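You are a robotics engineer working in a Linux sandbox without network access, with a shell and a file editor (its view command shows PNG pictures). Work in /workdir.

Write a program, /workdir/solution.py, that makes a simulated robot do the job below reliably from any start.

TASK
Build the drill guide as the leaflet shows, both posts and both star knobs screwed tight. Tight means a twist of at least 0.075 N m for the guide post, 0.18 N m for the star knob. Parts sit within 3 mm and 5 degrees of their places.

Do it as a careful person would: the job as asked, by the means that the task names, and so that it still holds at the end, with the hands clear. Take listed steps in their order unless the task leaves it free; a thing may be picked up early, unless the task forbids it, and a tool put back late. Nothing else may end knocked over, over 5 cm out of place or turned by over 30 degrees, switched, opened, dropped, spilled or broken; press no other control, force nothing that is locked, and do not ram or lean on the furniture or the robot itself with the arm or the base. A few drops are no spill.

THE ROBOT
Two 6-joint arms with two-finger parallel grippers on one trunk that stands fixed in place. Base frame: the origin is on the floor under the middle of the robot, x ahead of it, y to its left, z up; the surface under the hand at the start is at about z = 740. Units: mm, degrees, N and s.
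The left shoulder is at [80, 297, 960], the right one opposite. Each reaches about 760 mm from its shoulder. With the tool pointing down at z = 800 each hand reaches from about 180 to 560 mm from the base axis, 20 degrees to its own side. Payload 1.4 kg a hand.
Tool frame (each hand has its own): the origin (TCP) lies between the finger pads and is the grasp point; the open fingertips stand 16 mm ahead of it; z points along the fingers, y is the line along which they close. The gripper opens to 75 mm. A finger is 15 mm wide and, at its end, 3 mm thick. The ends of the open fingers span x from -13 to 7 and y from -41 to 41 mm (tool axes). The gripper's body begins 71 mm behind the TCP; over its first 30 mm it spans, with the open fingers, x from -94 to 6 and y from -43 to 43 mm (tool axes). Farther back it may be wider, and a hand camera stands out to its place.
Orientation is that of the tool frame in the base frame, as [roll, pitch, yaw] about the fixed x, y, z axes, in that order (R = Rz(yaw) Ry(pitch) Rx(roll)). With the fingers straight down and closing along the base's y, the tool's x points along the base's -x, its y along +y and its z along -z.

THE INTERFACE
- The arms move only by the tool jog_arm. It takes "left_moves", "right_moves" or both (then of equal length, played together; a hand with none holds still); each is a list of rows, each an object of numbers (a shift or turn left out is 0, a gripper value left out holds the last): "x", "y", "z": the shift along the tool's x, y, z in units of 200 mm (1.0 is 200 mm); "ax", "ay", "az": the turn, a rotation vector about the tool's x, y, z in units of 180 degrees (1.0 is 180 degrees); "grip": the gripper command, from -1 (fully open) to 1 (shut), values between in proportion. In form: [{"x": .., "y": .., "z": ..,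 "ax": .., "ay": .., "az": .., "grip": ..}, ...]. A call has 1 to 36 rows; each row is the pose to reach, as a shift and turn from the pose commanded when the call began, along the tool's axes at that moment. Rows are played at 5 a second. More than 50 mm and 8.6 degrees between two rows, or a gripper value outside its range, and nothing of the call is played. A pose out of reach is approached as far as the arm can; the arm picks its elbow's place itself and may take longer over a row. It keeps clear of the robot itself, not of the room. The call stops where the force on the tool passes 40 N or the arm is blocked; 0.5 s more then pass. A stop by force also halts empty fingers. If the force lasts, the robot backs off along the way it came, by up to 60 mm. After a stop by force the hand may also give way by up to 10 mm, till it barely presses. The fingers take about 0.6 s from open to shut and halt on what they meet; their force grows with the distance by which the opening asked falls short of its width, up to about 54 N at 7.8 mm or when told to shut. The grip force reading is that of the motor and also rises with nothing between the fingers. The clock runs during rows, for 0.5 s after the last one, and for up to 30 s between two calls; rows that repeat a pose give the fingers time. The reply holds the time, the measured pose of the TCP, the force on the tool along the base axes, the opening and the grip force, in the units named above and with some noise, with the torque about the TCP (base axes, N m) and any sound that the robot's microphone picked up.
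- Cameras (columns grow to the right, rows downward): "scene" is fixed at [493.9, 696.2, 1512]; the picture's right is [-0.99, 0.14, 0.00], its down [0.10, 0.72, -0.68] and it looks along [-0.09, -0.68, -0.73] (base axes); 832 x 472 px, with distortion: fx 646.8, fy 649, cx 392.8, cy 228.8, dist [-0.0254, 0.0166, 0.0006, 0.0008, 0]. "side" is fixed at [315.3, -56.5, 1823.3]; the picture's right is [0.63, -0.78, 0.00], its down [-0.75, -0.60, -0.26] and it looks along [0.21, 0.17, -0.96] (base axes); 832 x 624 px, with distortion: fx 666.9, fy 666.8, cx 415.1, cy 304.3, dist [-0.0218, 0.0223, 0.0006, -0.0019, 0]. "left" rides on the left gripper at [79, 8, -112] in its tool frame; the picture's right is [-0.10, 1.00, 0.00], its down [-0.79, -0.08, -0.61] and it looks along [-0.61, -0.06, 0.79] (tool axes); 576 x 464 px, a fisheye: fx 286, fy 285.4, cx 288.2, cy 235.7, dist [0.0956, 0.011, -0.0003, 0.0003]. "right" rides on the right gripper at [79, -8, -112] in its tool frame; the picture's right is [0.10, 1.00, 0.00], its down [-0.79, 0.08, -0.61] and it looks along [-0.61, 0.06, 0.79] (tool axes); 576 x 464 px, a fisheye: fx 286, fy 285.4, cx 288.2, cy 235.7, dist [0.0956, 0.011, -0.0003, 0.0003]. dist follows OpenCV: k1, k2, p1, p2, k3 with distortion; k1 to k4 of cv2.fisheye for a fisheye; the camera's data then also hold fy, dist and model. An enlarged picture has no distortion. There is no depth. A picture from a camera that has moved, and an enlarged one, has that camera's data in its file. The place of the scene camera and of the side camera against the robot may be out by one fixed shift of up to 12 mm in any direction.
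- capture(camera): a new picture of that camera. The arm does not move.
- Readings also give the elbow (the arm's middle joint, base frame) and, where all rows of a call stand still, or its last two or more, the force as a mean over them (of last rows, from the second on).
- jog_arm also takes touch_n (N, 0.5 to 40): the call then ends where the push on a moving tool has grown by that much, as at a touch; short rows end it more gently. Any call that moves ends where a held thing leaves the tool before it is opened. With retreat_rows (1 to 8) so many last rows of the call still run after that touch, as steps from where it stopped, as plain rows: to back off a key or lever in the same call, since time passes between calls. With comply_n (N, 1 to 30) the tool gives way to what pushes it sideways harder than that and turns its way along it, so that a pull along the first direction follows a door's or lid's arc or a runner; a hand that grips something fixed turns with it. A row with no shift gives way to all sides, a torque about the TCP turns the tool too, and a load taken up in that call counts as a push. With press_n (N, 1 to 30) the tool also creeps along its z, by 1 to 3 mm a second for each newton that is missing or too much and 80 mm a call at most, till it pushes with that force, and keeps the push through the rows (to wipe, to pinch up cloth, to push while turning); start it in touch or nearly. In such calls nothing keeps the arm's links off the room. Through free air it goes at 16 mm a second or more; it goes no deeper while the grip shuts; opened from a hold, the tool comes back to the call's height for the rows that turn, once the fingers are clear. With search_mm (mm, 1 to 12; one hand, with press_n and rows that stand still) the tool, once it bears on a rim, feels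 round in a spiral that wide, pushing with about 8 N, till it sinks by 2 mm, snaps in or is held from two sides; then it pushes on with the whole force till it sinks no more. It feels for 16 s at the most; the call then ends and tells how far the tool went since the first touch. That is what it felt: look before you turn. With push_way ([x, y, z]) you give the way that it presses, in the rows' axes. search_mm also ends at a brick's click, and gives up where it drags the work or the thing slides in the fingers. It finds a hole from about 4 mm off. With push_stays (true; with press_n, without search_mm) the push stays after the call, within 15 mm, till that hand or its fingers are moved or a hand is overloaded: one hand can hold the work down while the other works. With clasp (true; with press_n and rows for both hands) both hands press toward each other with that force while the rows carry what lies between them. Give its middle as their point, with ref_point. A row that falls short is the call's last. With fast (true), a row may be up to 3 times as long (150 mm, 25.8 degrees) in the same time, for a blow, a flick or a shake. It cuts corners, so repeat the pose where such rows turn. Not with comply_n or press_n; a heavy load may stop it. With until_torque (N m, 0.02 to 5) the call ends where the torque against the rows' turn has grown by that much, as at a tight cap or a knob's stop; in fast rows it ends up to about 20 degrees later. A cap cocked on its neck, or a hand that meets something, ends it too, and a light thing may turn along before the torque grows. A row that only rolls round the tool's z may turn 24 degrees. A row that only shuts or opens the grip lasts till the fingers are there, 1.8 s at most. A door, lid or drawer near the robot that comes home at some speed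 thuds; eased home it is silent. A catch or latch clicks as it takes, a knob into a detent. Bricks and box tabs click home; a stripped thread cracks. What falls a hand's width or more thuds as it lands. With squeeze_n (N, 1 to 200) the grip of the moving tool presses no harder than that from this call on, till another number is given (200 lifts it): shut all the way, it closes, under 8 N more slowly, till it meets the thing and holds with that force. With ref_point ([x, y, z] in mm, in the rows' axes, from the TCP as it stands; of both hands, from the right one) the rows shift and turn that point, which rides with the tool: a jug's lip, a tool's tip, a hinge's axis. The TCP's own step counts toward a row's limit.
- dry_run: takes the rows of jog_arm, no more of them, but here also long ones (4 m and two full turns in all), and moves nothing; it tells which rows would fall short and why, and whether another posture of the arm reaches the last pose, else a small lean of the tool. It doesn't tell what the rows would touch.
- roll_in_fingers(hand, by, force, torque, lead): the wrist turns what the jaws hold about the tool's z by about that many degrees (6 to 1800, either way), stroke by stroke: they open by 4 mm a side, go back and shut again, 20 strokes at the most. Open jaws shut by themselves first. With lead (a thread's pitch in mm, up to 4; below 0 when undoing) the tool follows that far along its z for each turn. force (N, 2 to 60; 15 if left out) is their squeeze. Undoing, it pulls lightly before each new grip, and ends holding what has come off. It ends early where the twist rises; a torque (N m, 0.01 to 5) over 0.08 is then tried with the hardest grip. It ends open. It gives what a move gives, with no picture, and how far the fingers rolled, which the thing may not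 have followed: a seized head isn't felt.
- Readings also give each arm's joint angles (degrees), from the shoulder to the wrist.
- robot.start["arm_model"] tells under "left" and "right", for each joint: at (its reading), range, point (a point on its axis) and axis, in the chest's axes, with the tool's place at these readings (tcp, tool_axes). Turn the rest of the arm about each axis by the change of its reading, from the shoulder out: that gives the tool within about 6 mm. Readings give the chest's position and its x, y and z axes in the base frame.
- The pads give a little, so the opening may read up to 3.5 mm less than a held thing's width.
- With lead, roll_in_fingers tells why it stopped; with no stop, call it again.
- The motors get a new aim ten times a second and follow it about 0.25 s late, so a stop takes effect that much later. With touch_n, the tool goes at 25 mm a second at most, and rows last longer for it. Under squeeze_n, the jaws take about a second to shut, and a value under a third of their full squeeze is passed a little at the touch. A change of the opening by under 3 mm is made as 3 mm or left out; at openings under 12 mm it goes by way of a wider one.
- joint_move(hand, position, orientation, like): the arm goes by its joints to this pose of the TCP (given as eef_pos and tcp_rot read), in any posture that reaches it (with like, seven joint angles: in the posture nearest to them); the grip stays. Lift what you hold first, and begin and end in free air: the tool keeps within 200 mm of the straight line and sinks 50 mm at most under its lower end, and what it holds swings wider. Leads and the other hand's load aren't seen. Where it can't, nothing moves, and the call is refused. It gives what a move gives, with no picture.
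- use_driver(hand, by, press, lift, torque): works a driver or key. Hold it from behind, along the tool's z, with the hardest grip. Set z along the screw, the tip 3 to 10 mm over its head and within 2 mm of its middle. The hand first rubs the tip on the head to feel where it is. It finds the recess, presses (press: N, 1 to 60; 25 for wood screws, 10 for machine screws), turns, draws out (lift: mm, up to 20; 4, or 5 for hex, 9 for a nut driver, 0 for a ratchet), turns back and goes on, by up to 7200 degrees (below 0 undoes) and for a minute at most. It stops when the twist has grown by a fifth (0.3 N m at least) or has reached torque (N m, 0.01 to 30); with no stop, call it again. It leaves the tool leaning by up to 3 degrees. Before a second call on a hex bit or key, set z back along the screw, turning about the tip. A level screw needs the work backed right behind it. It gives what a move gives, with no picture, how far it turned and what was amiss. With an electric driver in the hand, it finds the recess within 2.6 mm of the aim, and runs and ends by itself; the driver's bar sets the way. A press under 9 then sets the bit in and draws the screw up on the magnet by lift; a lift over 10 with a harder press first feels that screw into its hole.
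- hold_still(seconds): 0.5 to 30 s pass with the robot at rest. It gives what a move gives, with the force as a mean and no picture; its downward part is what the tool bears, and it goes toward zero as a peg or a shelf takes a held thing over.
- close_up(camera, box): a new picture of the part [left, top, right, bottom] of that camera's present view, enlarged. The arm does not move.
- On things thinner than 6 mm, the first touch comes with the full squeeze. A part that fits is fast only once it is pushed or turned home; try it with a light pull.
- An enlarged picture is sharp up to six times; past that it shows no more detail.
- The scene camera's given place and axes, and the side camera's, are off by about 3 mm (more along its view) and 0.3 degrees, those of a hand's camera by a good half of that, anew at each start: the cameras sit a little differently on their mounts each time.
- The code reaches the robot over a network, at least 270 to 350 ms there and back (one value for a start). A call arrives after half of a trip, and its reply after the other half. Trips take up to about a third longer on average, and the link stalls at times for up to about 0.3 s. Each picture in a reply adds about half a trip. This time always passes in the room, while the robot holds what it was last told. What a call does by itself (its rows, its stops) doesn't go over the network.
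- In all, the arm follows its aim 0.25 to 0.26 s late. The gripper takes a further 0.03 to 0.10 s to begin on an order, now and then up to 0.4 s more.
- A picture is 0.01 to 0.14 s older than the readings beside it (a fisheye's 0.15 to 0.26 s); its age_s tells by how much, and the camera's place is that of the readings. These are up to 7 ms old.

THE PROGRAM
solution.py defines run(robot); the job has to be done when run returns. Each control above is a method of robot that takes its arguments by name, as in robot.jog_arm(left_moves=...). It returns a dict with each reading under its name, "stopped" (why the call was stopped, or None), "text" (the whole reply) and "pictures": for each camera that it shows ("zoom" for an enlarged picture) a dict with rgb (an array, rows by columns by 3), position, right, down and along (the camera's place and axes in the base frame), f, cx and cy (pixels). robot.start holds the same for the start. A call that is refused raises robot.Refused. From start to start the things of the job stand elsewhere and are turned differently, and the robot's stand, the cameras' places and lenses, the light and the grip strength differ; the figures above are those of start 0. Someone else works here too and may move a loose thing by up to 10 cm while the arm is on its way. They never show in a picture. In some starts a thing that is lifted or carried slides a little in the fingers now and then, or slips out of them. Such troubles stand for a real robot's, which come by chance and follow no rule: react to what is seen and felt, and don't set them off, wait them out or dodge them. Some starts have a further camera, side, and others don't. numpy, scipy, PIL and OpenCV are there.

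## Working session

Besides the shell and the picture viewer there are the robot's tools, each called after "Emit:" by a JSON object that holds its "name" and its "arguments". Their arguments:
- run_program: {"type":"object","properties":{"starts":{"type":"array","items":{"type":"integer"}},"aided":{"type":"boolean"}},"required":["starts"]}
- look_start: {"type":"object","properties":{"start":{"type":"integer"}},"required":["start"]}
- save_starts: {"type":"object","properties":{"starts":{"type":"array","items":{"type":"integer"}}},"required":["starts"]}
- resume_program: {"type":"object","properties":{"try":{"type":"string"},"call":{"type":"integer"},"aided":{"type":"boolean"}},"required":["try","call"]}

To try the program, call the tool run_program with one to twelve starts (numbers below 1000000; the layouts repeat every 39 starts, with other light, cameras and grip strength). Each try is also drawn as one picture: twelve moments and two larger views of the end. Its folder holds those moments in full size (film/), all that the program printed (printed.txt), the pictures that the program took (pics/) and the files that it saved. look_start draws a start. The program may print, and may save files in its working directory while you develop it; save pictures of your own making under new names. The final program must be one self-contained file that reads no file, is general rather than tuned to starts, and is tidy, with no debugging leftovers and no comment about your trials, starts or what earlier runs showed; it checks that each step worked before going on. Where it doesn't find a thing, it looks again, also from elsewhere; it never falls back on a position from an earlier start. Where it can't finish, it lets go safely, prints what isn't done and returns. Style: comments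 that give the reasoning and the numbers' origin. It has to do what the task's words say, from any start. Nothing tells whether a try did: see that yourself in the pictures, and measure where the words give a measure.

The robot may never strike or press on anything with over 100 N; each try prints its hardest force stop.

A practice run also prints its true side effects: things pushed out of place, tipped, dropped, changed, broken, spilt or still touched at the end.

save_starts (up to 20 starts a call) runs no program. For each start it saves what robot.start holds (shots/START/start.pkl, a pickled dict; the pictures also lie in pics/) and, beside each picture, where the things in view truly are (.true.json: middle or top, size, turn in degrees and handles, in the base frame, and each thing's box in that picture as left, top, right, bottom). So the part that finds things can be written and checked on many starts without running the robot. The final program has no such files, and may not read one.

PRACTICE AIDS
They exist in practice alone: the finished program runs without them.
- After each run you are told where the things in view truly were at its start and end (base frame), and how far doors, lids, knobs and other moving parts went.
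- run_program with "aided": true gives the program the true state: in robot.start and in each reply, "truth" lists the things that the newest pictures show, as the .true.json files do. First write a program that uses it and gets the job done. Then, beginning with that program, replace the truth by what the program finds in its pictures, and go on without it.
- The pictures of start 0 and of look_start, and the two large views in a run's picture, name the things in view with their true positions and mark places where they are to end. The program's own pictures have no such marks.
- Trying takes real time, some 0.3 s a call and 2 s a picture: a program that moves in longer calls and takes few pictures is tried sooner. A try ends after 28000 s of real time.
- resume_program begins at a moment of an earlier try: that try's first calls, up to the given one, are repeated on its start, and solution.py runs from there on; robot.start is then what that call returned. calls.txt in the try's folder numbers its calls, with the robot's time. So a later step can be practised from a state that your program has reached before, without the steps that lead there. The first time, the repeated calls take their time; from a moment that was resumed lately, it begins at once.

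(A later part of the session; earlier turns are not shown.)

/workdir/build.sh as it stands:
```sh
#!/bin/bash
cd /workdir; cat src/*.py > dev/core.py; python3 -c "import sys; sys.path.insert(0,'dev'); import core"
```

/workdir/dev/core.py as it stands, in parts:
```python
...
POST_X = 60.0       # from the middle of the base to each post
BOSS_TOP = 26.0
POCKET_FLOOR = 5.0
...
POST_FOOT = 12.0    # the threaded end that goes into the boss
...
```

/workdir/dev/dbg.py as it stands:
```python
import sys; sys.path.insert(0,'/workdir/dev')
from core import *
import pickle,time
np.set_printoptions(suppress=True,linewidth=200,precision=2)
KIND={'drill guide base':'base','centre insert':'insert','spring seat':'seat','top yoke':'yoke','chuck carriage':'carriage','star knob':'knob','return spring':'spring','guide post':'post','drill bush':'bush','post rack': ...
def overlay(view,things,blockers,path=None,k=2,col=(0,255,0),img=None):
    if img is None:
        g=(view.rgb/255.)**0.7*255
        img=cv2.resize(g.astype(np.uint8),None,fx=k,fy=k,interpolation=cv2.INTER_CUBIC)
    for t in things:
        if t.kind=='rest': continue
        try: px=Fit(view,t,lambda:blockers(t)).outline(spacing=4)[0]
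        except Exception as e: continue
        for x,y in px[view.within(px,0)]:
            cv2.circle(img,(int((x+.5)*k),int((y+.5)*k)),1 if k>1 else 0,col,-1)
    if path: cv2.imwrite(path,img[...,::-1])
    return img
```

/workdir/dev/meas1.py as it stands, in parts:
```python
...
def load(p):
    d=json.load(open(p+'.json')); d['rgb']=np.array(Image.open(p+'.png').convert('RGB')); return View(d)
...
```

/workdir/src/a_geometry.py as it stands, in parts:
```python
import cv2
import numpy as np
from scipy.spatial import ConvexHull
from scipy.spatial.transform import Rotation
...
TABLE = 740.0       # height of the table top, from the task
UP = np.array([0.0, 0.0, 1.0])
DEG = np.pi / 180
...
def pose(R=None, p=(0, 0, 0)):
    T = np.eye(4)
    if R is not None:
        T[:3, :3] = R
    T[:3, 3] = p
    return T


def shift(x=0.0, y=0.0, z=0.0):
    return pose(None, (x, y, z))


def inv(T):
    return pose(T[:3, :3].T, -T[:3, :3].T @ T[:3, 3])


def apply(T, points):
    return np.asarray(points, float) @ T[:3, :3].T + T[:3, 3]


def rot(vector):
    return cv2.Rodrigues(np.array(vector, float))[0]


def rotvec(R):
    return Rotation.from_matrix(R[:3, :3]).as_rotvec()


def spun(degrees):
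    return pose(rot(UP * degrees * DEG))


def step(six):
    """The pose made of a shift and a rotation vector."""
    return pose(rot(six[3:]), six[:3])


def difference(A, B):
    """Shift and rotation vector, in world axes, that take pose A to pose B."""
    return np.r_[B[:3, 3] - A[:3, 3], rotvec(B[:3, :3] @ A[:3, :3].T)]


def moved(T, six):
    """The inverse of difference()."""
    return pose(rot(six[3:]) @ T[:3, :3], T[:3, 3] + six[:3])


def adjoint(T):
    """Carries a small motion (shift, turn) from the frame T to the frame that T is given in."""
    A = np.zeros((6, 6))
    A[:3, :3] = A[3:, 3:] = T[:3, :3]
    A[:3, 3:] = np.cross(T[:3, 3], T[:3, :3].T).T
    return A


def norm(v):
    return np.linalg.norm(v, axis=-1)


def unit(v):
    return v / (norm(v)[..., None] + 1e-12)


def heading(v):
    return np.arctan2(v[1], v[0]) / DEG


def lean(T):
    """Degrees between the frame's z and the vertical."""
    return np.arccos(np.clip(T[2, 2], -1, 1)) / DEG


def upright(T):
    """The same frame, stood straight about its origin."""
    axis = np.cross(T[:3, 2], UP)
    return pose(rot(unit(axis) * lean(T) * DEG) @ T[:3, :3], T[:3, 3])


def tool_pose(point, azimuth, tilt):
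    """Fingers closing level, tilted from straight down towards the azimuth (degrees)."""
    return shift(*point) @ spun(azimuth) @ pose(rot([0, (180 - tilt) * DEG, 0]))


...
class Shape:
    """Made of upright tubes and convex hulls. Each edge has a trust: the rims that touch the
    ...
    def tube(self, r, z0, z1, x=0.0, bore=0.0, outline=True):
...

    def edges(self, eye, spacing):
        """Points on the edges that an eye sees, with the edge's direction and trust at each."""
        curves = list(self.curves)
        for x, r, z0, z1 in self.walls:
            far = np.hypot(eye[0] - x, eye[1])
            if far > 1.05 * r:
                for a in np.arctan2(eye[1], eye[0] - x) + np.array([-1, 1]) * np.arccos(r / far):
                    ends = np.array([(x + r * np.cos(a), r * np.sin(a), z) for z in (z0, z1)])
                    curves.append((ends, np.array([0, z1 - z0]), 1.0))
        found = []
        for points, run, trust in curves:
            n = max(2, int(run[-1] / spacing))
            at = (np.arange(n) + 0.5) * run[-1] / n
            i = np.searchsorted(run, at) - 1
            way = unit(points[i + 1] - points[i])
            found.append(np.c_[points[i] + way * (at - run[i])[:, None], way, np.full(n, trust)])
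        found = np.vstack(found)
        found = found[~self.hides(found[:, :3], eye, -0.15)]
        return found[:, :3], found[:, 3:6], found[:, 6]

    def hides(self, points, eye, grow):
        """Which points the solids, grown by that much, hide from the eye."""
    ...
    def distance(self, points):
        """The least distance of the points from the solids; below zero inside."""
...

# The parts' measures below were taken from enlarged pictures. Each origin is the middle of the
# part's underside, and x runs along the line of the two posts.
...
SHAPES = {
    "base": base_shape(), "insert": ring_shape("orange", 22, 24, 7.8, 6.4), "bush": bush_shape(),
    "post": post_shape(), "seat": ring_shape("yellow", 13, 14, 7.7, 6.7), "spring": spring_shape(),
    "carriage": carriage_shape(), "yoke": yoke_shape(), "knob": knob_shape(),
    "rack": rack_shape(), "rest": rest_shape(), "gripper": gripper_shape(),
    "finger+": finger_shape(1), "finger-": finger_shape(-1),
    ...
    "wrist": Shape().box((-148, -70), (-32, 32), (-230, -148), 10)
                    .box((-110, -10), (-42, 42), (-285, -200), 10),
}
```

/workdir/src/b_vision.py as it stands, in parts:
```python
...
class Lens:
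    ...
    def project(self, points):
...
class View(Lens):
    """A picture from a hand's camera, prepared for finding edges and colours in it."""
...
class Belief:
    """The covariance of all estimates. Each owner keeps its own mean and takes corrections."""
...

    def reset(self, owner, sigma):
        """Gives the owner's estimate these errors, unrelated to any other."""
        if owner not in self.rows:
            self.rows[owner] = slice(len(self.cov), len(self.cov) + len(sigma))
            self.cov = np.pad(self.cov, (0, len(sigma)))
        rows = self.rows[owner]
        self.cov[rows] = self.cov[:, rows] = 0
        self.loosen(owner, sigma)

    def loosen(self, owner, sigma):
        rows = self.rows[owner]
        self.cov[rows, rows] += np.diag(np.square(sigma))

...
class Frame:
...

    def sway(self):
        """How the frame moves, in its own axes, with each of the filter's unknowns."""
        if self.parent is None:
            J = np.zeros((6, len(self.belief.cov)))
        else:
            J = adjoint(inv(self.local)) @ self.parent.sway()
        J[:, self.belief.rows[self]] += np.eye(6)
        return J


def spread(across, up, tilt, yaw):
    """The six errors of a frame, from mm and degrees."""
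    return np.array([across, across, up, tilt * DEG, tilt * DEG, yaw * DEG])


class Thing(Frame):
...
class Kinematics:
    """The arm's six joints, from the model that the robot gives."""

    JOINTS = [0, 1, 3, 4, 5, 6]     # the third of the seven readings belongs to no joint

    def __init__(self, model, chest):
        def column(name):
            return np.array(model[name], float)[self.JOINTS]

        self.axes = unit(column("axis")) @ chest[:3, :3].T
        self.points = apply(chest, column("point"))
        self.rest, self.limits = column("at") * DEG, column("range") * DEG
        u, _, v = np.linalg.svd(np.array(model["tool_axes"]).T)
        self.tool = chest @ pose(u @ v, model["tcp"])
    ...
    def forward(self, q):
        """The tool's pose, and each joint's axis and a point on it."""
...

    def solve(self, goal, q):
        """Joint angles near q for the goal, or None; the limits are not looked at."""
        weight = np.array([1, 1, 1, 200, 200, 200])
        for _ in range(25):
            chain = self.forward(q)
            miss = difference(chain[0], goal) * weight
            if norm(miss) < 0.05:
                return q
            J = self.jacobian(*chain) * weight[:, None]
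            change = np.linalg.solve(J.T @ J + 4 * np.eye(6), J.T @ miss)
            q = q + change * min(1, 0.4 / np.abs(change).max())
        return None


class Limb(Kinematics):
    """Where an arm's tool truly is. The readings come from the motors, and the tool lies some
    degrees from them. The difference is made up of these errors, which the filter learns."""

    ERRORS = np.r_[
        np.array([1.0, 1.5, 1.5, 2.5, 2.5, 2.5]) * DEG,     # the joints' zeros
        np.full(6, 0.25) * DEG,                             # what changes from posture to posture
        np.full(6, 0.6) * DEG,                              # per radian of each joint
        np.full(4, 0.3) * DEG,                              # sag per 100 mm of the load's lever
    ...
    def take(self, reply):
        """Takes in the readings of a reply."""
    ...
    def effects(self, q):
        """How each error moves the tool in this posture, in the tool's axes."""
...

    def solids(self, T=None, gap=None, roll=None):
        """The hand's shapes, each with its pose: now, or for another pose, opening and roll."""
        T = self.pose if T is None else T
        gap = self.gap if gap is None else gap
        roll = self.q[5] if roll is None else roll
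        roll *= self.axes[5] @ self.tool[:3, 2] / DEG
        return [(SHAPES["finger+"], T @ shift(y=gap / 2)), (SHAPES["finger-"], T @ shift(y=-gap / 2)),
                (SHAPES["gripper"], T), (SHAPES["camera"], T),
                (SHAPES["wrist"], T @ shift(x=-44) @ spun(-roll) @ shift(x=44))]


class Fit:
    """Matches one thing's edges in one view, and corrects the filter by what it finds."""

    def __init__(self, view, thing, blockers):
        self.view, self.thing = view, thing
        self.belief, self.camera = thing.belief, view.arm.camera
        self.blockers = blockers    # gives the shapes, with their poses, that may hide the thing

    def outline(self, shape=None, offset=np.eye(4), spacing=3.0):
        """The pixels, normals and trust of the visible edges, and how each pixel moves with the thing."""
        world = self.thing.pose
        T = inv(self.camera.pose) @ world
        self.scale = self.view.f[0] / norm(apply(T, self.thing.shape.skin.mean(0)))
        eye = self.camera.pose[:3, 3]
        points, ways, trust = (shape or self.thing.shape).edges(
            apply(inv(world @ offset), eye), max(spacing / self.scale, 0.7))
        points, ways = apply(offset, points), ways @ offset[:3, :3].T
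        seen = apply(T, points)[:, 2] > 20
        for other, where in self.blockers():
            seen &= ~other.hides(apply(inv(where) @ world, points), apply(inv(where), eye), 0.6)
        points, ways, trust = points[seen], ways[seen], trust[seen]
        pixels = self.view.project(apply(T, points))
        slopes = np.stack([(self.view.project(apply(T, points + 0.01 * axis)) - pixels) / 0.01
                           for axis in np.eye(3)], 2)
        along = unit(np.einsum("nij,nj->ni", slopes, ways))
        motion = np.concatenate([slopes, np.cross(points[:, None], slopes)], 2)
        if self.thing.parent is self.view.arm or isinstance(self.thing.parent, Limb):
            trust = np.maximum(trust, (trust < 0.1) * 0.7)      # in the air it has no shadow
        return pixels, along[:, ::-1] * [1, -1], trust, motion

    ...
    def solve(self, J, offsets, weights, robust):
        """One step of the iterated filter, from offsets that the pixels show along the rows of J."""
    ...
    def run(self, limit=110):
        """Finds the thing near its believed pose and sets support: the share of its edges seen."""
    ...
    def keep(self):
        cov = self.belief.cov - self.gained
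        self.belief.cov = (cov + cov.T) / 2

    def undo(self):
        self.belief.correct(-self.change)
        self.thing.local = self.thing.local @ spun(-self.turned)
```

```bash
cd /workdir && python3 - <<'EOF'
s=open('src/a_geometry.py').read()
s=s.replace("import cv2\nimport numpy as np\n","import functools\nimport itertools\n\nimport cv2\nimport numpy as np\nfrom scipy.sparse.csgraph import dijkstra\n")
s=s.replace('''def heading(v):''','''def cross(a, b):
    return np.array([a[1] * b[2] - a[2] * b[1], a[2] * b[0] - a[0] * b[2], a[0] * b[1] - a[1] * b[0]])


def angle_about(axis, a, b):
    """The turn about the axis, in radians, from direction a to direction b."""
    return np.arctan2(axis @ cross(a, b), a @ b - (a @ axis) * (b @ axis))


def heading(v):''')
s=s.replace("axis = np.cross(T[:3, 2], UP)","axis = cross(T[:3, 2], UP)")
s=s.replace('''    def edges(self, eye, spacing):''','''    @functools.cached_property
    def bounds(self):
        """The middle of the box round the shape, its half sizes, and half its diagonal."""
        low, high = self.skin.min(0), self.skin.max(0)
        return (low + high) / 2, (high - low) / 2, norm(high - low) / 2

    def edges(self, eye, spacing):''')
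s=s.replace('''# The parts' measures below''','''def clearance(solids, others, enough):
    """The least distance between two lists of (shape, pose), up to enough."""
    least = enough
    for b, B in others:
        middle, half, radius = b.bounds
        back = inv(B)
        for a, A in solids:
            T = back @ A
            if norm(apply(T, a.bounds[0]) - middle) < a.bounds[2] + radius + least:
                points = apply(T, a.skin)
                points = points[(np.abs(points - middle) < half + max(least, 1)).all(1)]
                if len(points):
                    least = min(least, b.distance(points))
    return least


# The parts' measures below''')
s=s.replace('''                    .box((-110, -10), (-42, 42), (-285, -200), 10),
''','''                    .box((-110, -10), (-42, 42), (-285, -200), 10),
    "forearm": Shape().tube(45, -30, 270),
''')
open('src/a_geometry.py','w').write(s)

s=open('src/b_vision.py').read()
a=s.index('    def solve(self, goal, q):'); b=s.index('class Limb')
s=s[:a]+'''    def solve(self, goal):
        """The joint angles for a pose of the tool, elbow up; None if it is too far. The limits are
        not looked at. The last two axes meet in a point that lies in the plane of the arm."""
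        def turned(axis, angle, point):
            return shift(*point) @ pose(rot(axis * angle)) @ shift(*-point)

        axes, points = self.axes, self.points
        wrist = points[5] + axes[5] * ((points[4] - points[5]) @ axes[5])
        motion = goal @ inv(self.tool)
        swing = angle_about(axes[0], wrist - points[0], apply(motion, wrist) - points[0])
        motion = turned(axes[0], -swing, points[0]) @ motion
        last = motion[:3, :3] @ axes[5]
        pitch = angle_about(axes[1], axes[5], last)
        hand = rot(axes[1] * pitch)
        yaw = angle_about(hand @ axes[4], hand @ axes[5], last)
        roll = angle_about(last, rot(hand @ axes[4] * yaw) @ hand @ axes[1], motion[:3, :3] @ axes[1])
        upper, fore = points[2] - points[1], points[3] - points[2]
        span = apply(motion, wrist) + hand @ (points[3] - wrist) - points[1]
        bend = (span @ span - upper @ upper - fore @ fore) / (2 * norm(upper) * norm(fore))
        if abs(bend) > np.cos(self.LEAST_BEND):
            return None
        elbow = np.arccos(bend) - angle_about(axes[1], upper, fore)
        lift = angle_about(axes[1], upper + rot(axes[1] * elbow) @ fore, span)
        q = self.rest + [swing, lift, elbow, pitch - lift - elbow, yaw, roll]
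        middle = self.limits.mean(1)
        return middle + (q - middle + np.pi) % (2 * np.pi) - np.pi


'''+s[b:]
s=s.replace('''    JOINTS = [0, 1, 3, 4, 5, 6]     # the third of the seven readings belongs to no joint
''','''    JOINTS = [0, 1, 3, 4, 5, 6]     # the third of the seven readings belongs to no joint
    LEAST_BEND = 15 * DEG           # with a straighter elbow the arm can't be steered
''')
a=s.index('    def solids(self, T=None'); b=s.index('class Fit')
s=s[:a].rstrip()+'\n\n\n'+s[b:]
s=s.replace('''    def reset(self, owner, sigma):
        """Gives the owner's estimate these errors, unrelated to any other."""''','''    def reset(self, owner, sigma):
        """Gives the owner's estimate these errors, unrelated to any other. Sigma is a vector, or
        a matrix with one independent error in each column."""''')
s=s.replace('''        rows = self.rows[owner]
        self.cov[rows, rows] += np.diag(np.square(sigma))''','''        rows = self.rows[owner]
        sigma = np.diag(sigma) if np.ndim(sigma) == 1 else sigma
        self.cov[rows, rows] += sigma @ sigma.T''')
s=s.replace('''        for other, where in self.blockers():
            seen &= ~other.hides(apply(inv(where) @ world, points), apply(inv(where), eye), 0.6)
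''','''        seen &= ~hidden(apply(world, points), eye, self.blockers())
''')
s=s.replace('''class Fit:''','''def hidden(points, eye, solids):
    """Which of the points the solids, a list of (shape, pose), hide from the eye."""
    result = np.zeros(len(points), bool)
    if len(points):
        middle = points.mean(0)
        size, way = norm(points - middle).max(), unit(eye - middle)
        for shape, where in solids:
            off = apply(where, shape.bounds[0]) - middle
            if norm(off - way * np.clip(off @ way, 0, norm(eye - middle))) < size + shape.bounds[2]:
                back = inv(where)
                result |= shape.hides(apply(back, points), apply(back, eye), 0.6)
    return result


class Fit:''')
s=s.replace("if self.thing.parent is self.view.arm or isinstance(self.thing.parent, Limb):","if isinstance(self.thing.parent, Limb):")
s=s.replace("apply(T, self.thing.shape.skin.mean(0))","apply(T, self.thing.shape.bounds[0])")
s=s.replace('''    def sway(self):
        """How the frame moves, in its own axes''','''    def hand_over(self, parent):
        """From now on it rides on this parent; what is known of its place stays the same."""
        local = self.pose if parent is None else inv(parent.pose) @ self.pose
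        change = np.eye(len(self.belief.cov))
        change[self.belief.rows[self]] = self.sway()
        if parent is not None:
            change[self.belief.rows[self]] -= adjoint(inv(local)) @ parent.sway()
        self.belief.cov = change @ self.belief.cov @ change.T
        self.parent, self.local = parent, local

    def sway(self):
        """How the frame moves, in its own axes''')
open('src/b_vision.py','w').write(s)
EOF
cat > src/c_motion.py <<'EOF'


# ---------------------------------------------------------------------------------------------
# Moving and looking
# ---------------------------------------------------------------------------------------------

class Failed(Exception):
    """A step that could not be done, or did not work."""


class Arm(Limb):
    """An arm with its hand: what it can reach, the room it takes up, and what it holds."""

    def __init__(self, belief, side, start):
        super().__init__(belief, side, start)
        self.aim = self.read        # the reading that the present command is expected to give
        self.held = None

    def as_read(self, T):
        """What the readings show when the tool is truly at T."""
        q = self.solve(T)
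        return T @ inv(step((self.effect if q is None else self.effects(q)) @ self.errors))

    def posture(self, T, spare=4):
        """Joint angles for the true pose T with that many degrees to spare at each limit, or None."""
        q = self.solve(self.as_read(T))
        if q is None or (np.abs(q - self.limits.mean(1)) > np.ptp(self.limits, axis=1) / 2 - spare * DEG).any():
            return None
        points = self.forward(q)[2]
        bend = np.arccos(unit(points[2] - points[1]) @ unit(points[3] - points[2]))
        return q if bend > self.LEAST_BEND + 2 * spare * DEG else None

    def pose_at(self, q):
        return self.forward(q)[0] @ step(self.effects(q) @ self.errors)

    def solids(self, q=None, gap=None):
        """The shapes of fingers, gripper, camera, wrist and forearm, each with its pose."""
        T, q = (self.pose, self.q) if q is None else (self.pose_at(q), q)
        gap = self.gap if gap is None else gap
        _, axes, points = self.forward(q)
        roll = q[5] * (self.axes[5] @ self.tool[:3, 2]) / DEG
        along = unit(points[3] - points[2])
        return [(SHAPES["finger+"], T @ shift(y=gap / 2)), (SHAPES["finger-"], T @ shift(y=-gap / 2)),
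                (SHAPES["gripper"], T), (SHAPES["camera"], T),
                (SHAPES["wrist"], T @ shift(x=-44) @ spun(-roll) @ shift(x=44)),
                (SHAPES["forearm"], pose(np.c_[axes[2], cross(along, axes[2]), along], points[2]))]


class Cell:
    """The robot, and the things that it knows of."""

    def __init__(self, robot):
        self.robot = robot
        self.belief = Belief()
        self.arms = [Arm(self.belief, side, robot.start) for side in ("left", "right")]
        self.things = []

    def other(self, arm):
        return self.arms[arm is self.arms[0]]

    def call(self, name, **arguments):
        reply = getattr(self.robot, name)(**arguments)
        if "left_eef_pos" in reply:
            for arm in self.arms:
                arm.take(reply)
        return reply

    # Moving ----------------------------------------------------------------------------------

    def jog(self, arm, aims, gap=None, pace=1.0, rest=1, free=True, **options):
        """Plays a path of poses, as they are read. Returns why it was stopped, or None."""
        path = [arm.aim]
        for aim in aims:
            start, change = path[-1], difference(path[-1], aim)
            n = int(max(norm(change[:3]) / 44, norm(change[3:]) / (8 * DEG)) / pace) + 1
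            path += [moved(start, change * (i + 1) / n) for i in range(n)]
        path = path[1:] + path[-1:] * rest
        grip = {} if gap is None else {"grip": float(np.clip(1 - gap / 37.5, -1, 1))}
        while path:
            # 22 rows of 8 degrees keep a call's turn under half a turn.
            part, path = path[:22], path[22:]
            rows = []
            for aim in part:
                change = inv(arm.aim) @ aim
                numbers = np.r_[change[:3, 3] / 200, rotvec(change) / np.pi].tolist()
                rows.append(dict(zip(("x", "y", "z", "ax", "ay", "az"), numbers), **grip))
            reply = self.call("jog_arm", **{arm.side + "_moves": rows}, **options)
            arm.aim = part[-1]
            if reply["stopped"] or "press_n" in options:
                arm.aim = arm.read
            if reply["stopped"]:
                return reply["stopped"]
        if free:
            # Part of a miss is the joints' friction, which stays; part is chance, which doesn't.
            miss = difference(arm.aim, arm.read)
            arm.aim = moved(arm.aim, miss * (0.6 if norm(miss[:3]) < 2.5 else 1))
        return None

    def move(self, arm, T, **options):
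        """A straight move to the true pose T."""
        return self.jog(arm, [arm.as_read(T)], **options)

    def settle(self, arm, T, within=0.7, point=(0, 0, 0), tries=6, **options):
        """Goes to T and corrects until that point of the tool is so near its place sideways, and
        twice that in height: each move ends about 0.7 mm off, by chance."""
        for _ in range(tries):
            if self.move(arm, T, **options):
                raise Failed("the %s hand met something" % arm.side)
            miss = apply(arm.pose, point) - apply(T, point)
            if norm(miss[:2]) < within and abs(miss[2]) < 2 * within:
                break

    def set_gap(self, arm, gap, **options):
        self.jog(arm, [arm.aim], gap, free=False, **options)

    def in_the_way(self, arm, skip=()):
        return [(thing.shape, thing.pose) for thing in self.things
                if thing is not arm.held and thing not in skip]

    def room(self, arm, q, things, gap=None, enough=40.0, load=True):
        """How far the arm, in posture q, and what it holds keep from the things and the other arm."""
        solids = arm.solids(q, gap)
        if load and arm.held:
            solids.append((arm.held.shape, solids[2][1] @ arm.held.local))
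        # The other arm is given 20 mm more, since the robot's own guard stops short of it.
        least = clearance(solids, self.other(arm).solids(), enough + 20) - 20
        least = min(least, min((shape.skin @ T[2, :3]).min() + T[2, 3] for shape, T in solids[2:]) - TABLE)
        return clearance(solids, things, least)

    def travel(self, arm, goal, gap=None, margin=18.0):
        """Goes to the true pose goal by the shortest way that keeps the margin from everything."""
        end = arm.posture(goal, 2)
        if end is None:
            raise Failed("out of the %s hand's reach" % arm.side)
        things = self.in_the_way(arm)
        width = arm.gap if gap is None else max(gap, arm.gap)
        nodes = [arm.q, end]
        for T, rise, back in itertools.product((arm.pose, goal), (0, 40, 90, 150, 220), (0, 60, 150)):
            home = unit((arm.shoulder - T[:3, 3]) * [1, 1, 0])
            nodes.append(arm.posture(shift(*(rise * UP + back * home)) @ T) if rise or back else None)
        for azimuth, far, tilt in itertools.product((-50, -20, 10, 40), (300, 450), (25,)):
            azimuth *= np.sign(arm.shoulder[1])
            point = apply(spun(azimuth), [far, 0, 0]) + [*arm.shoulder[:2], 1060]
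            nodes.append(arm.posture(tool_pose(point, azimuth, tilt)))
        nodes = np.array([q for q in nodes if q is not None])
        places = np.array([arm.forward(q)[0][:3, 3] for q in nodes])
        # A turn of the wrist sweeps the camera, some 150 mm from the fingers.
        lengths = norm(places[:, None] - places) + 150 * norm(nodes[:, None, 3:] - nodes[:, 3:]) + 1
        slack = [self.room(arm, q, things, width) - 2 for q in nodes[:2]]

        def leg_is_free(i, j):
            done = 0.0
            while done < lengths[i, j]:
                q = nodes[i] + (nodes[j] - nodes[i]) * done / lengths[i, j]
                place = arm.forward(q)[0][:3, 3]
                # Near both ends there may be no more room than the ends themselves have.
                need = min(margin, *(slack + 0.1 * norm(places[:2] - place)))
                spare = self.room(arm, q, things, width, margin + 35) - need
                if spare < 0 or place[2] < min(places[:2, 2].min() - 3, TABLE + 50):
                    return False
                done += spare + 6
            return True

        costs, free = lengths + 40, set()
        while True:
            before = dijkstra(costs, indices=0, return_predecessors=True)[1]
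            if before[1] < 0:
                raise Failed("no free way for the %s hand" % arm.side)
            route = [1]
            while route[0]:
                route.insert(0, before[route[0]])
            legs = list(zip(route, route[1:]))
            blocked = next((leg for leg in legs if leg not in free
                            and not (leg_is_free(*leg) and not free.add(leg))), None)
            if blocked is None:
                break
            costs[blocked] = costs[blocked[::-1]] = 0
        aims = []
        for i, j in legs:
            n = int(lengths[i, j] / 45) + 1
            aims += [arm.forward(nodes[i] + (nodes[j] - nodes[i]) * (k + 1) / n)[0] for k in range(n)]
        self.note("travel", arm.side, len(legs), len(aims), goal[:3, 3], slack)  # DBG
        stopped = self.jog(arm, aims, gap)
        if stopped:
            raise Failed("the %s hand was stopped on its way: %s" % (arm.side, stopped))

    # Looking ---------------------------------------------------------------------------------

    def blockers(self, arm, thing):
        """What may hide the thing from this arm's camera."""
        return (arm.solids()[:3] + self.other(arm).solids()
                + [(other.shape, other.pose) for other in self.things if other is not thing])

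    def picture(self, arm, points=None, border=12.0):
        """A view from the hand's camera; enlarged round the points, if they fill only a part of it."""
        box = None
        if points is not None:
            points = apply(inv(arm.camera.pose), points)
            pixels = arm.lens.project(points)
            size = np.array([arm.lens.width, arm.lens.height])
            low, high = pixels.min(0).clip(0, size), pixels.max(0).clip(0, size)
            # Enlargements are sharp up to six times, which is a box of 96 pixels.
            side = int(max(96, (high - low).max() + 2 * border * arm.lens.f[0] / norm(points).min()))
            if side < 380:
                corner = np.clip((low + high - side) / 2, 0, size - side).astype(int)
                box = np.r_[corner, corner + side].tolist()
        if box:
            picture = self.call("close_up", camera=arm.side, box=box)["pictures"]["zoom"]
        else:
            picture = self.call("capture", camera=arm.side)["pictures"][arm.side]
        return View(picture, arm)

    def fit(self, view, things, least=0.4):
        """Corrects the places of the things by a view; returns those that were found in it."""
        found = []
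        for thing in things:
            fit = Fit(view, thing, functools.partial(self.blockers, view.arm, thing)).run()
            if fit.support > least and fit.surprise < 6:
                fit.keep()
                found.append(thing)
            else:
                fit.undo()
            self.note("  fit", view.arm.side, thing.kind, "sup %.2f n %d sur %.1f" % (fit.support, fit.count, fit.surprise), thing in found)  # DBG
        self.draw(view, things, found)  # DBG
        return found

    def look(self, arm, things, around=None, border=12.0):
        """Looks at the things, or at these points of them, and returns those that were found."""
        if around is None:
            around = np.vstack([apply(thing.pose, thing.shape.skin) for thing in things])
        return self.fit(self.picture(arm, around, border), things)

    def calibrate(self, arm):
        """Finds the camera's true place on the hand from the outline of the open fingers."""
        fingers = [Thing(self.belief, kind, arm, shift(y=side * arm.gap / 2), spread(0.25, 0.25, 0.2, 0.2))
                   for kind, side in (("finger+", 1), ("finger-", -1))]
        view = self.picture(arm, np.vstack([apply(f.pose, [(0, 0, 16), (0, 10, -15), (0, -10, -15)])
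                                            for f in fingers]), 5)
        for finger in fingers:
            fit = Fit(view, finger, list).run()
            if fit.support > 0.4:
                fit.keep()
            else:
                fit.undo()
            self.note("  finger", fit.support, fit.surprise, difference(arm.mount, arm.camera.local) * [1, 1, 1, 57, 57, 57])  # DBG
EOF
cat >> dev/dbg.py <<'EOF'

import os
class Dev:
    """Mixed into the job in practice runs."""
    _log=None; _n=0; calls=0; clock=0; truth={}; DRAW=True
    def note(s,*a):
        if Dev._log is None: Dev._log=open('log.txt','w')
        print('%3d %5.0f'%(s.calls,s.clock),*[np.round(x,2) if isinstance(x,(float,np.ndarray,list)) and not (isinstance(x,list) and x and not isinstance(x[0],float)) else x for x in a],file=Dev._log,flush=True)
    def call(s,name,**kw):
        r=super().call(name,**kw); s.calls+=1; s.clock=r.get('clock',s.clock)
        if r.get('stopped'): s.note('   STOP',name,r['stopped'][:110])
        for line in r['text'].split('\n'):
            if 'sound' in line or 'heard' in line: s.note('   SOUND',line)
        if 'truth' in r: s.truth=r['truth']
        s.reply=r
        return r
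    def draw(s,view,things,found):
        if not s.DRAW: return
        bl=lambda t:s.blockers(view.arm,t)
        img=overlay(view,found,bl,k=1); img=overlay(view,[t for t in things if t not in found],bl,k=1,col=(255,0,255),img=img)
        os.makedirs('ov',exist_ok=True); cv2.imwrite('ov/%04d_%s.jpg'%(s.calls,view.arm.side[0]),img[...,::-1],[1,92])
    def tell(s,t):
        c=apply(t.pose,t.shape.bounds[0]); tr=[x for x in s.truth if KIND.get(x['name'])==t.kind]
        x=min(tr,key=lambda x:norm(np.array(x['centre'])-c)) if tr else None
        s.note('  ',t.kind,'believed',c,'foot %.1f lean %.1f'%(t.pose[2,3],lean(t.pose)),*(['true',x['centre'],x['foot_top_z'],x.get('tilt'),x['yaw']] if x else []))
    def checkpoint(s,tag):
        r,s.robot=s.robot,None; rep,s.reply=getattr(s,'reply',None),None
        pickle.dump(s.__dict__,open('ck_%s.pkl'%tag,'wb')); s.robot=r; s.reply=rep; s.note('CHECKPOINT',tag,'call',s.calls)
    def restore(s,path):
        r=s.robot; s.__dict__.update(pickle.load(open(path,'rb'))); s.robot=r
    def from_truth(s):
        seen=[]
        for t in s.robot.start['truth']:
            if t['name'] in KIND:
                s.things.append(Thing(s.belief,KIND[t['name']],None,shift(*t['centre'][:2],t['foot_top_z'][0])@spun(t['yaw']),spread(1.5,.1,.05,1) if KIND[t['name']]!='post' else spread(1,.3,1,1)))
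EOF
./build.sh; cat > dev/t1.py <<'EOF'
from dbg import *
D,st=pickle.load(open('/workdir/runs/008_start3/D.pkl','rb'))
class R: start=st
c=Cell(R); rng=np.random.default_rng(0)
for a in c.arms:
    e=[];t=time.time()
    for i in range(300):
        q=a.limits[:,0]+np.ptp(a.limits,axis=1)*rng.uniform(.1,.9,6); q[1]=rng.uniform(-.2,1.2); q[2]=rng.uniform(.6,1.8)
        T=a.forward(q)[0]; s=a.solve(T); e.append(np.abs(s-q).max()/DEG if s is not None else 99)
    print(np.percentile(e,[50,90,99]),time.time()-t)
EOF
cd dev; python3 t1.py
```

```text
[0.01 0.01 0.03] 0.055908918380737305
[0.   0.01 0.01] 0.05568289756774902
```

```bash
cd /workdir && python3 - <<'EOF'
s=open('src/c_motion.py').read()
a=s.index('    def in_the_way('); b=s.index('    def travel(')
s=s[:a]+'''    def room(self, arm, q, gap=None, enough=40.0, close=()):
        """How far the arm, in posture q, and what it holds keep from the things, the table and the
        other arm. The things in close may be touched by the fingers and by what they hold."""
        solids = arm.solids(q, gap)
        front, body = solids[:2], solids[2:]
        if arm.held:
            front.append((arm.held.shape, body[0][1] @ arm.held.local))
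        # The other arm is given 20 mm more, since the robot's own guard stops short of it.
        least = clearance(front + body, self.other(arm).solids(), enough + 20) - 20
        least = min(least, min((shape.skin @ T[2, :3]).min() + T[2, 3] for shape, T in body) - TABLE)
        things = [thing for thing in self.things if thing is not arm.held]
        least = clearance(body, [(thing.shape, thing.pose) for thing in things], least)
        return clearance(front, [(thing.shape, thing.pose) for thing in things if thing not in close], least)

'''+s[b:]
s=s.replace("        things = self.in_the_way(arm)\n","").replace("self.room(arm, q, things, width","self.room(arm, q, width")
open('src/c_motion.py','w').write(s)
EOF
cat > src/e_hands.py <<'EOF'


# ---------------------------------------------------------------------------------------------
# Taking parts and putting them in place
# ---------------------------------------------------------------------------------------------

TIP = np.array([0.0, 0.0, 12.0])    # the middle of the fingertips' pads, in the tool frame
TILTS = (0, 10, 20, 28, 36, 44, 52)
# For each part: the width between the pads, the height of TIP over its foot, and the squeeze.
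GRIPS = {"insert": (44, 17.5, 25), "bush": (18.8, 26.5, 20), "post": (12, 108, 40),
         "seat": (26, 7.5, 15), "spring": (19.4, 20, 12), "carriage": (10, 94, 50),
         "yoke": (10, 8, 35), "knob": (26, 12.5, 25)}
SPARE_GAP = 16      # how much wider than the part the fingers come down


def hold(kind, azimuth, tilt, side=1):
    """The tool's pose in a part's frame, for a grip with the hand pointing that way."""
    point = UP * GRIPS[kind][1]
    if kind == "yoke":      # too wide for the hand: it is taken by the wall of its ring
        point = point + apply(spun(azimuth), [0, 30.9 * side, 0])
    return tool_pose(point, azimuth, tilt) @ shift(*-TIP)


class Hands(Cell):
    def ease(self, arm, T, gap, close):
        """How well the arm can work at T, in mm of room less some penalties; None if it can't."""
        q = arm.posture(T)
        if q is None or arm.posture(shift(z=25) @ T, 2) is None:
            return None
        room = self.room(arm, q, gap, 14, close)
        if room < 2:
            return None
        return room - 2 * abs(q[5]) - 2 * abs(q[4] - np.pi / 2) - 4 * (arm.posture(T, 8) is None)

    def best_way(self, arm, poses, gap, close):
        """Of (key, tool pose) pairs, the easiest as (ease, key), or None."""
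        rated = [(self.ease(arm, T, gap, close), key) for key, T in poses]
        return max((r for r in rated if r[0] is not None), default=None, key=lambda r: r[0])

    def viewpoint(self, arm, points, things):
        """A pose from which this hand's camera sees the points from another side than the other's."""
        middle = points.mean(0)
        first = unit((middle - self.other(arm).camera.pose[:3, 3]) * [1, 1, 0])
        solids = self.other(arm).solids() + [(t.shape, t.pose) for t in self.things if t not in things]
        rated = []
        for azimuth, dip, far in itertools.product(range(-180, 180, 12), (15, 25, 38, 52), (215, 270)):
            way = apply(spun(azimuth), [np.cos(dip * DEG), 0, -np.sin(dip * DEG)])
            # The points are to appear 20 degrees above the picture's middle, clear of the fingers.
            T = tool_pose((0, 0, 0), azimuth, 90 - dip - 18)
            T = shift(*(middle - far * way - apply(T, arm.mount[:3, 3]))) @ T
            q = arm.posture(T)
            if q is not None:
                across = abs(cross(first, unit(way * [1, 1, 0]))[2])
                rated.append((min(across, 0.95) - abs(dip - 25) / 150 - far / 600 - 0.05 * abs(q[5])
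                              - hidden(points, middle - far * way, solids).mean(), T, q))
        for _, T, q in sorted(rated, key=lambda r: -r[0]):
            if self.room(arm, q, 75) > 25:
                return T
        return None

    def park(self, arm):
        side = np.sign(arm.shoulder[1])
        self.travel(arm, tool_pose((330, 400 * side, 1030), 20 * side, 10))

    def grasp(self, arm, part, way, close):
        """Takes the part with the tool at that pose in the part's frame."""
        width, _, squeeze = GRIPS[part.kind]
        turn = heading(-(part.pose @ way)[:3, 0]) - heading(-way[:3, 0])

        def goal():
            T = part.pose
            if not part.shape.period:
                T = T @ spun(turn - heading(T[:3, 0]))
            return T @ way

        # A post is come at along the fingers, as its top stands in the way from above.
        out = -goal()[:3, 2] if part.kind in ("post", "spring") else UP
        self.travel(arm, shift(*(50 * out)) @ goal(), width + SPARE_GAP)
        self.belief.loosen(part, spread(3, 0, 0, 2))
        if part not in self.look(arm, [part], border=25):
            raise Failed("lost")
        self.settle(arm, shift(*(22 * out)) @ goal(), 1.5, pace=0.5)
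        self.look(arm, [part])
        self.settle(arm, goal(), 0.8, pace=0.3)
        self.tell(part)  # DBG
        self.look(arm, [part])
        self.note("at grasp", difference(goal(), arm.pose) * [1, 1, 1, 57, 57, 57], arm.force)  # DBG
        self.set_gap(arm, 0, squeeze_n=squeeze, rest=4)
        self.note("closed", arm.gap, self.reply[arm.side + "_gripper_force"], arm.force)  # DBG
        part.hand_over(arm)
        arm.held = part
        self.loosen_grip(arm, 1)
        self.look(arm, [part])
        self.note("in hand", difference(inv(way), part.local @ spun(turn - heading(part.pose[:3, 0])))* [1, 1, 1, 57, 57, 57])  # DBG

    def loosen_grip(self, arm, much):
        """The held part may have shifted and swung between the pads."""
        back = inv(arm.held.local) @ shift(*TIP)
        self.belief.loosen(arm.held, adjoint(back) * much * np.array([0.7, 0.7, 0.7, 0.7 * DEG, 2 * DEG, 1 * DEG]))
EOF
./build.sh
cat > dev/x1.py <<'EOF'
from dbg import *
class J(Dev,Hands):
    def get(s,k): return [t for t in s.things if t.kind==k]
    def carry(s,arm,part,target,local,close,tilts=TILTS):
        w=GRIPS[part.kind][0]+SPARE_GAP; best=None
        for tilt in tilts:
            a=s.best_way(arm,[(az,part.pose@hold(part.kind,az,tilt)) for az in range(0,360,10)],w,[part]+close)
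            b=s.best_way(arm,[(az,target.pose@local@hold(part.kind,az,tilt)) for az in range(0,360,10)],w,[part,target]+close)
            if a and b:
                sc=min(a[0],b[0])+.3*max(a[0],b[0])-tilt/10
                if best is None or sc>best[0]: best=sc,tilt,a[1],b[1]
        s.note('plan',part.kind,best); _,tilt,a,b=best
        s.grasp(arm,part,hold(part.kind,a,tilt),close)
        s.move(arm,shift(z=40)@arm.pose,pace=.3); s.note('lifted',arm.gap,arm.force)
        s.loosen_grip(arm,1); s.look(arm,[part]); s.tell(part)
        return heading(-(target.pose@local@hold(part.kind,b,tilt))[:3,0])
    def goal(s,arm,target,local,az,h):
        T=shift(z=h)@target.pose@local; G=T@inv(arm.held.local)
        return T@spun(az-heading(-G[:3,0]))@inv(arm.held.local)
    def hover(s,arm,target,local,az,entry,also=()):
        part=arm.held; o=s.other(arm); g=lambda h:s.goal(arm,target,local,az,h); pt=part.local[:3,3]
        s.travel(arm,g(entry+22))
        P=np.vstack([apply(target.pose@local,[(x,y,entry+z) for x in(-12,12) for y in(-12,12) for z in(-8,25)])])
        s.belief.loosen(target,spread(1,0,0,.5)); s.loosen_grip(arm,1)
        s.look(arm,[target,part,*also])
        V=s.viewpoint(o,P,[part,target,*also])
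        s.travel(o,V,75); s.look(o,[target,part,*also])
        for h in (8,3):
            s.settle(arm,g(entry+h),.6,pt,pace=.3)
            for a in(arm,o):
                s.look(a,[target,part,*also],P,20); s.note('  rel',a.side,(inv(target.pose@local)@part.pose)[:3,3],(inv(target.pose@local)@part.pose)[:2,2]*57)
        s.settle(arm,g(entry+2),.5,pt,pace=.3); s.tell(part); s.tell(target)
        return g,P
    def rel(s,arm,part,target,local,tag):
        T=inv(target.pose@local)@part.pose; s.note(tag,T[:3,3],T[:2,2]*57,'F',arm.force,'gap',arm.gap)
    def lower(s,arm,g,target,local,P,also=(),press=10):
        part=arm.held
        s.move(arm,g(-3),pace=.06,touch_n=5,free=False); s.rel(arm,part,target,local,'touch')
        s.jog(arm,[arm.aim],rest=7,press_n=press,push_way=(arm.read[:3,:3].T@-UP).tolist()); s.rel(arm,part,target,local,'pressed')
        s.loosen_grip(arm,1); s.belief.loosen(target,spread(1,0,0,.5))
        for a in s.arms: s.look(a,[target,part,*also],P,20)
        s.rel(arm,part,target,local,'seen'); s.tell(part); s.tell(target)
    def release(s,arm,target,out=UP):
        part=arm.held; s.set_gap(arm,GRIPS[part.kind][0]+12,rest=3); part.hand_over(target); arm.held=None
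        s.move(arm,shift(*(30*out))@arm.pose,pace=.3); s.belief.loosen(part,spread(1,2,3,3))
        for a in s.arms: s.look(a,[target,part])
        s.note('released',part.local[:3,3],lean(part.local)); s.tell(part); s.tell(target)
def run(robot):
    s=J(robot); s.from_truth(); L,R=s.arms
    base,insert,bush,rack=[s.get(k)[0] for k in('base','insert','bush','rack')]
    for a in s.arms:
        sg=np.sign(a.shoulder[1]); s.travel(a,tool_pose((400,200*sg,1000),-15*sg,5)); s.calibrate(a)
        s.look(a,[base,insert]+s.get('yoke')+s.get('carriage')+s.get('seat'))
    s.park(R)
    loc=shift(z=POCKET_FLOOR); az=s.carry(L,insert,base,loc,[]); g,P=s.hover(L,base,loc,az,11); s.lower(L,g,base,loc,P); s.release(L,base)
    s.checkpoint('insert'); s.park(R)
    loc=shift(z=4); az=s.carry(L,bush,insert,loc,[rack]); g,P=s.hover(L,insert,loc,az,20,[base]); s.lower(L,g,insert,loc,P,[base]); s.release(L,insert)
    s.checkpoint('bush'); s.park(R)
    post=s.get('post')[0]; loc=shift(x=-POST_X,z=BOSS_TOP-POST_FOOT); az=s.carry(L,post,base,loc,[rack],TILTS[3:]); g,P=s.hover(L,base,loc,az,POST_FOOT)
    s.checkpoint('post_hover'); s.lower(L,g,base,loc,P,press=5); s.checkpoint('post_in'); s.release(L,base,-L.pose[:3,2]); s.checkpoint('post_free')
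EOF
cat > solution.py <<'EOF'
import sys; sys.path.insert(0,'/workdir/dev')
from x1 import run
EOF
```

```text
(no output)
```

Emit:
{"name": "run_program", "arguments": {"starts": [3], "aided": true}}

```text
start 3: the program ran to its end; ended at 172 s after 120 calls; force stops 0; side effects: none; picture: runs/010_start3/film.png
truly, at the start (base frame, mm): drill guide base middle [407.0, 15.0, 753.0], turned -94.0 degrees; centre insert middle [412.0, 142.0, 752.0], turned -91.0 degrees; drill bush middle [569.0, 140.0, 770.0], turned -104.0 degrees; spring seat middle [356.0, 151.0, 747.0], turned -74.0 degrees; return spring middle [307.0, 223.0, 767.0], turned -107.0 degrees; spring seat middle [393.0, 231.0, 747.0], turned -125.0 degrees; return spring middle [341.0, 305.0, 767.0], turned -84.0 degrees; chuck carriage middle [610.0, -140.0, 806.0], turned -105.0 degrees; top yoke middle [423.0, -191.0, 748.0], turned -53.0 degrees; guide post middle [599.0, 261.0, 836.0], turned -14.0 degrees; star knob middle [556.0, -301.0, 750.0], turned -27.0 degrees; guide post middle [583.0, 198.0, 836.0], turned -14.0 degrees; star knob middle [408.0, -324.0, 750.0], turned 21.0 degrees; post rack middle [583.0, 198.0, 757.0], turned -104.0 degrees
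truly, at the end (base frame, mm): drill guide base middle [407.0, 15.0, 753.0], turned -94.0 degrees; centre insert middle [407.0, 16.0, 757.0], turned -63.0 degrees; drill bush middle [407.0, 16.0, 765.0], turned -13.0 degrees; spring seat middle [356.0, 151.0, 747.0], turned -74.0 degrees; return spring middle [307.0, 223.0, 767.0], turned -107.0 degrees; spring seat middle [393.0, 231.0, 747.0], turned -125.0 degrees; return spring middle [341.0, 305.0, 767.0], turned -84.0 degrees; chuck carriage middle [610.0, -140.0, 806.0], turned -105.0 degrees; top yoke middle [423.0, -191.0, 748.0], turned -53.0 degrees; guide post middle [411.0, 75.0, 847.0], turned -45.0 degrees; star knob middle [556.0, -301.0, 750.0], turned -27.0 degrees; guide post middle [583.0, 198.0, 836.0], turned -14.0 degrees; star knob middle [408.0, -324.0, 750.0], turned 21.0 degrees; post rack middle [583.0, 198.0, 757.0], turned -104.0 degrees; carriage rest middle [610.0, -140.0, 776.0], turned -105.0 degrees; drill guide leaflet middle [805.0, 56.0, 873.0], turned -98.0 degrees
```

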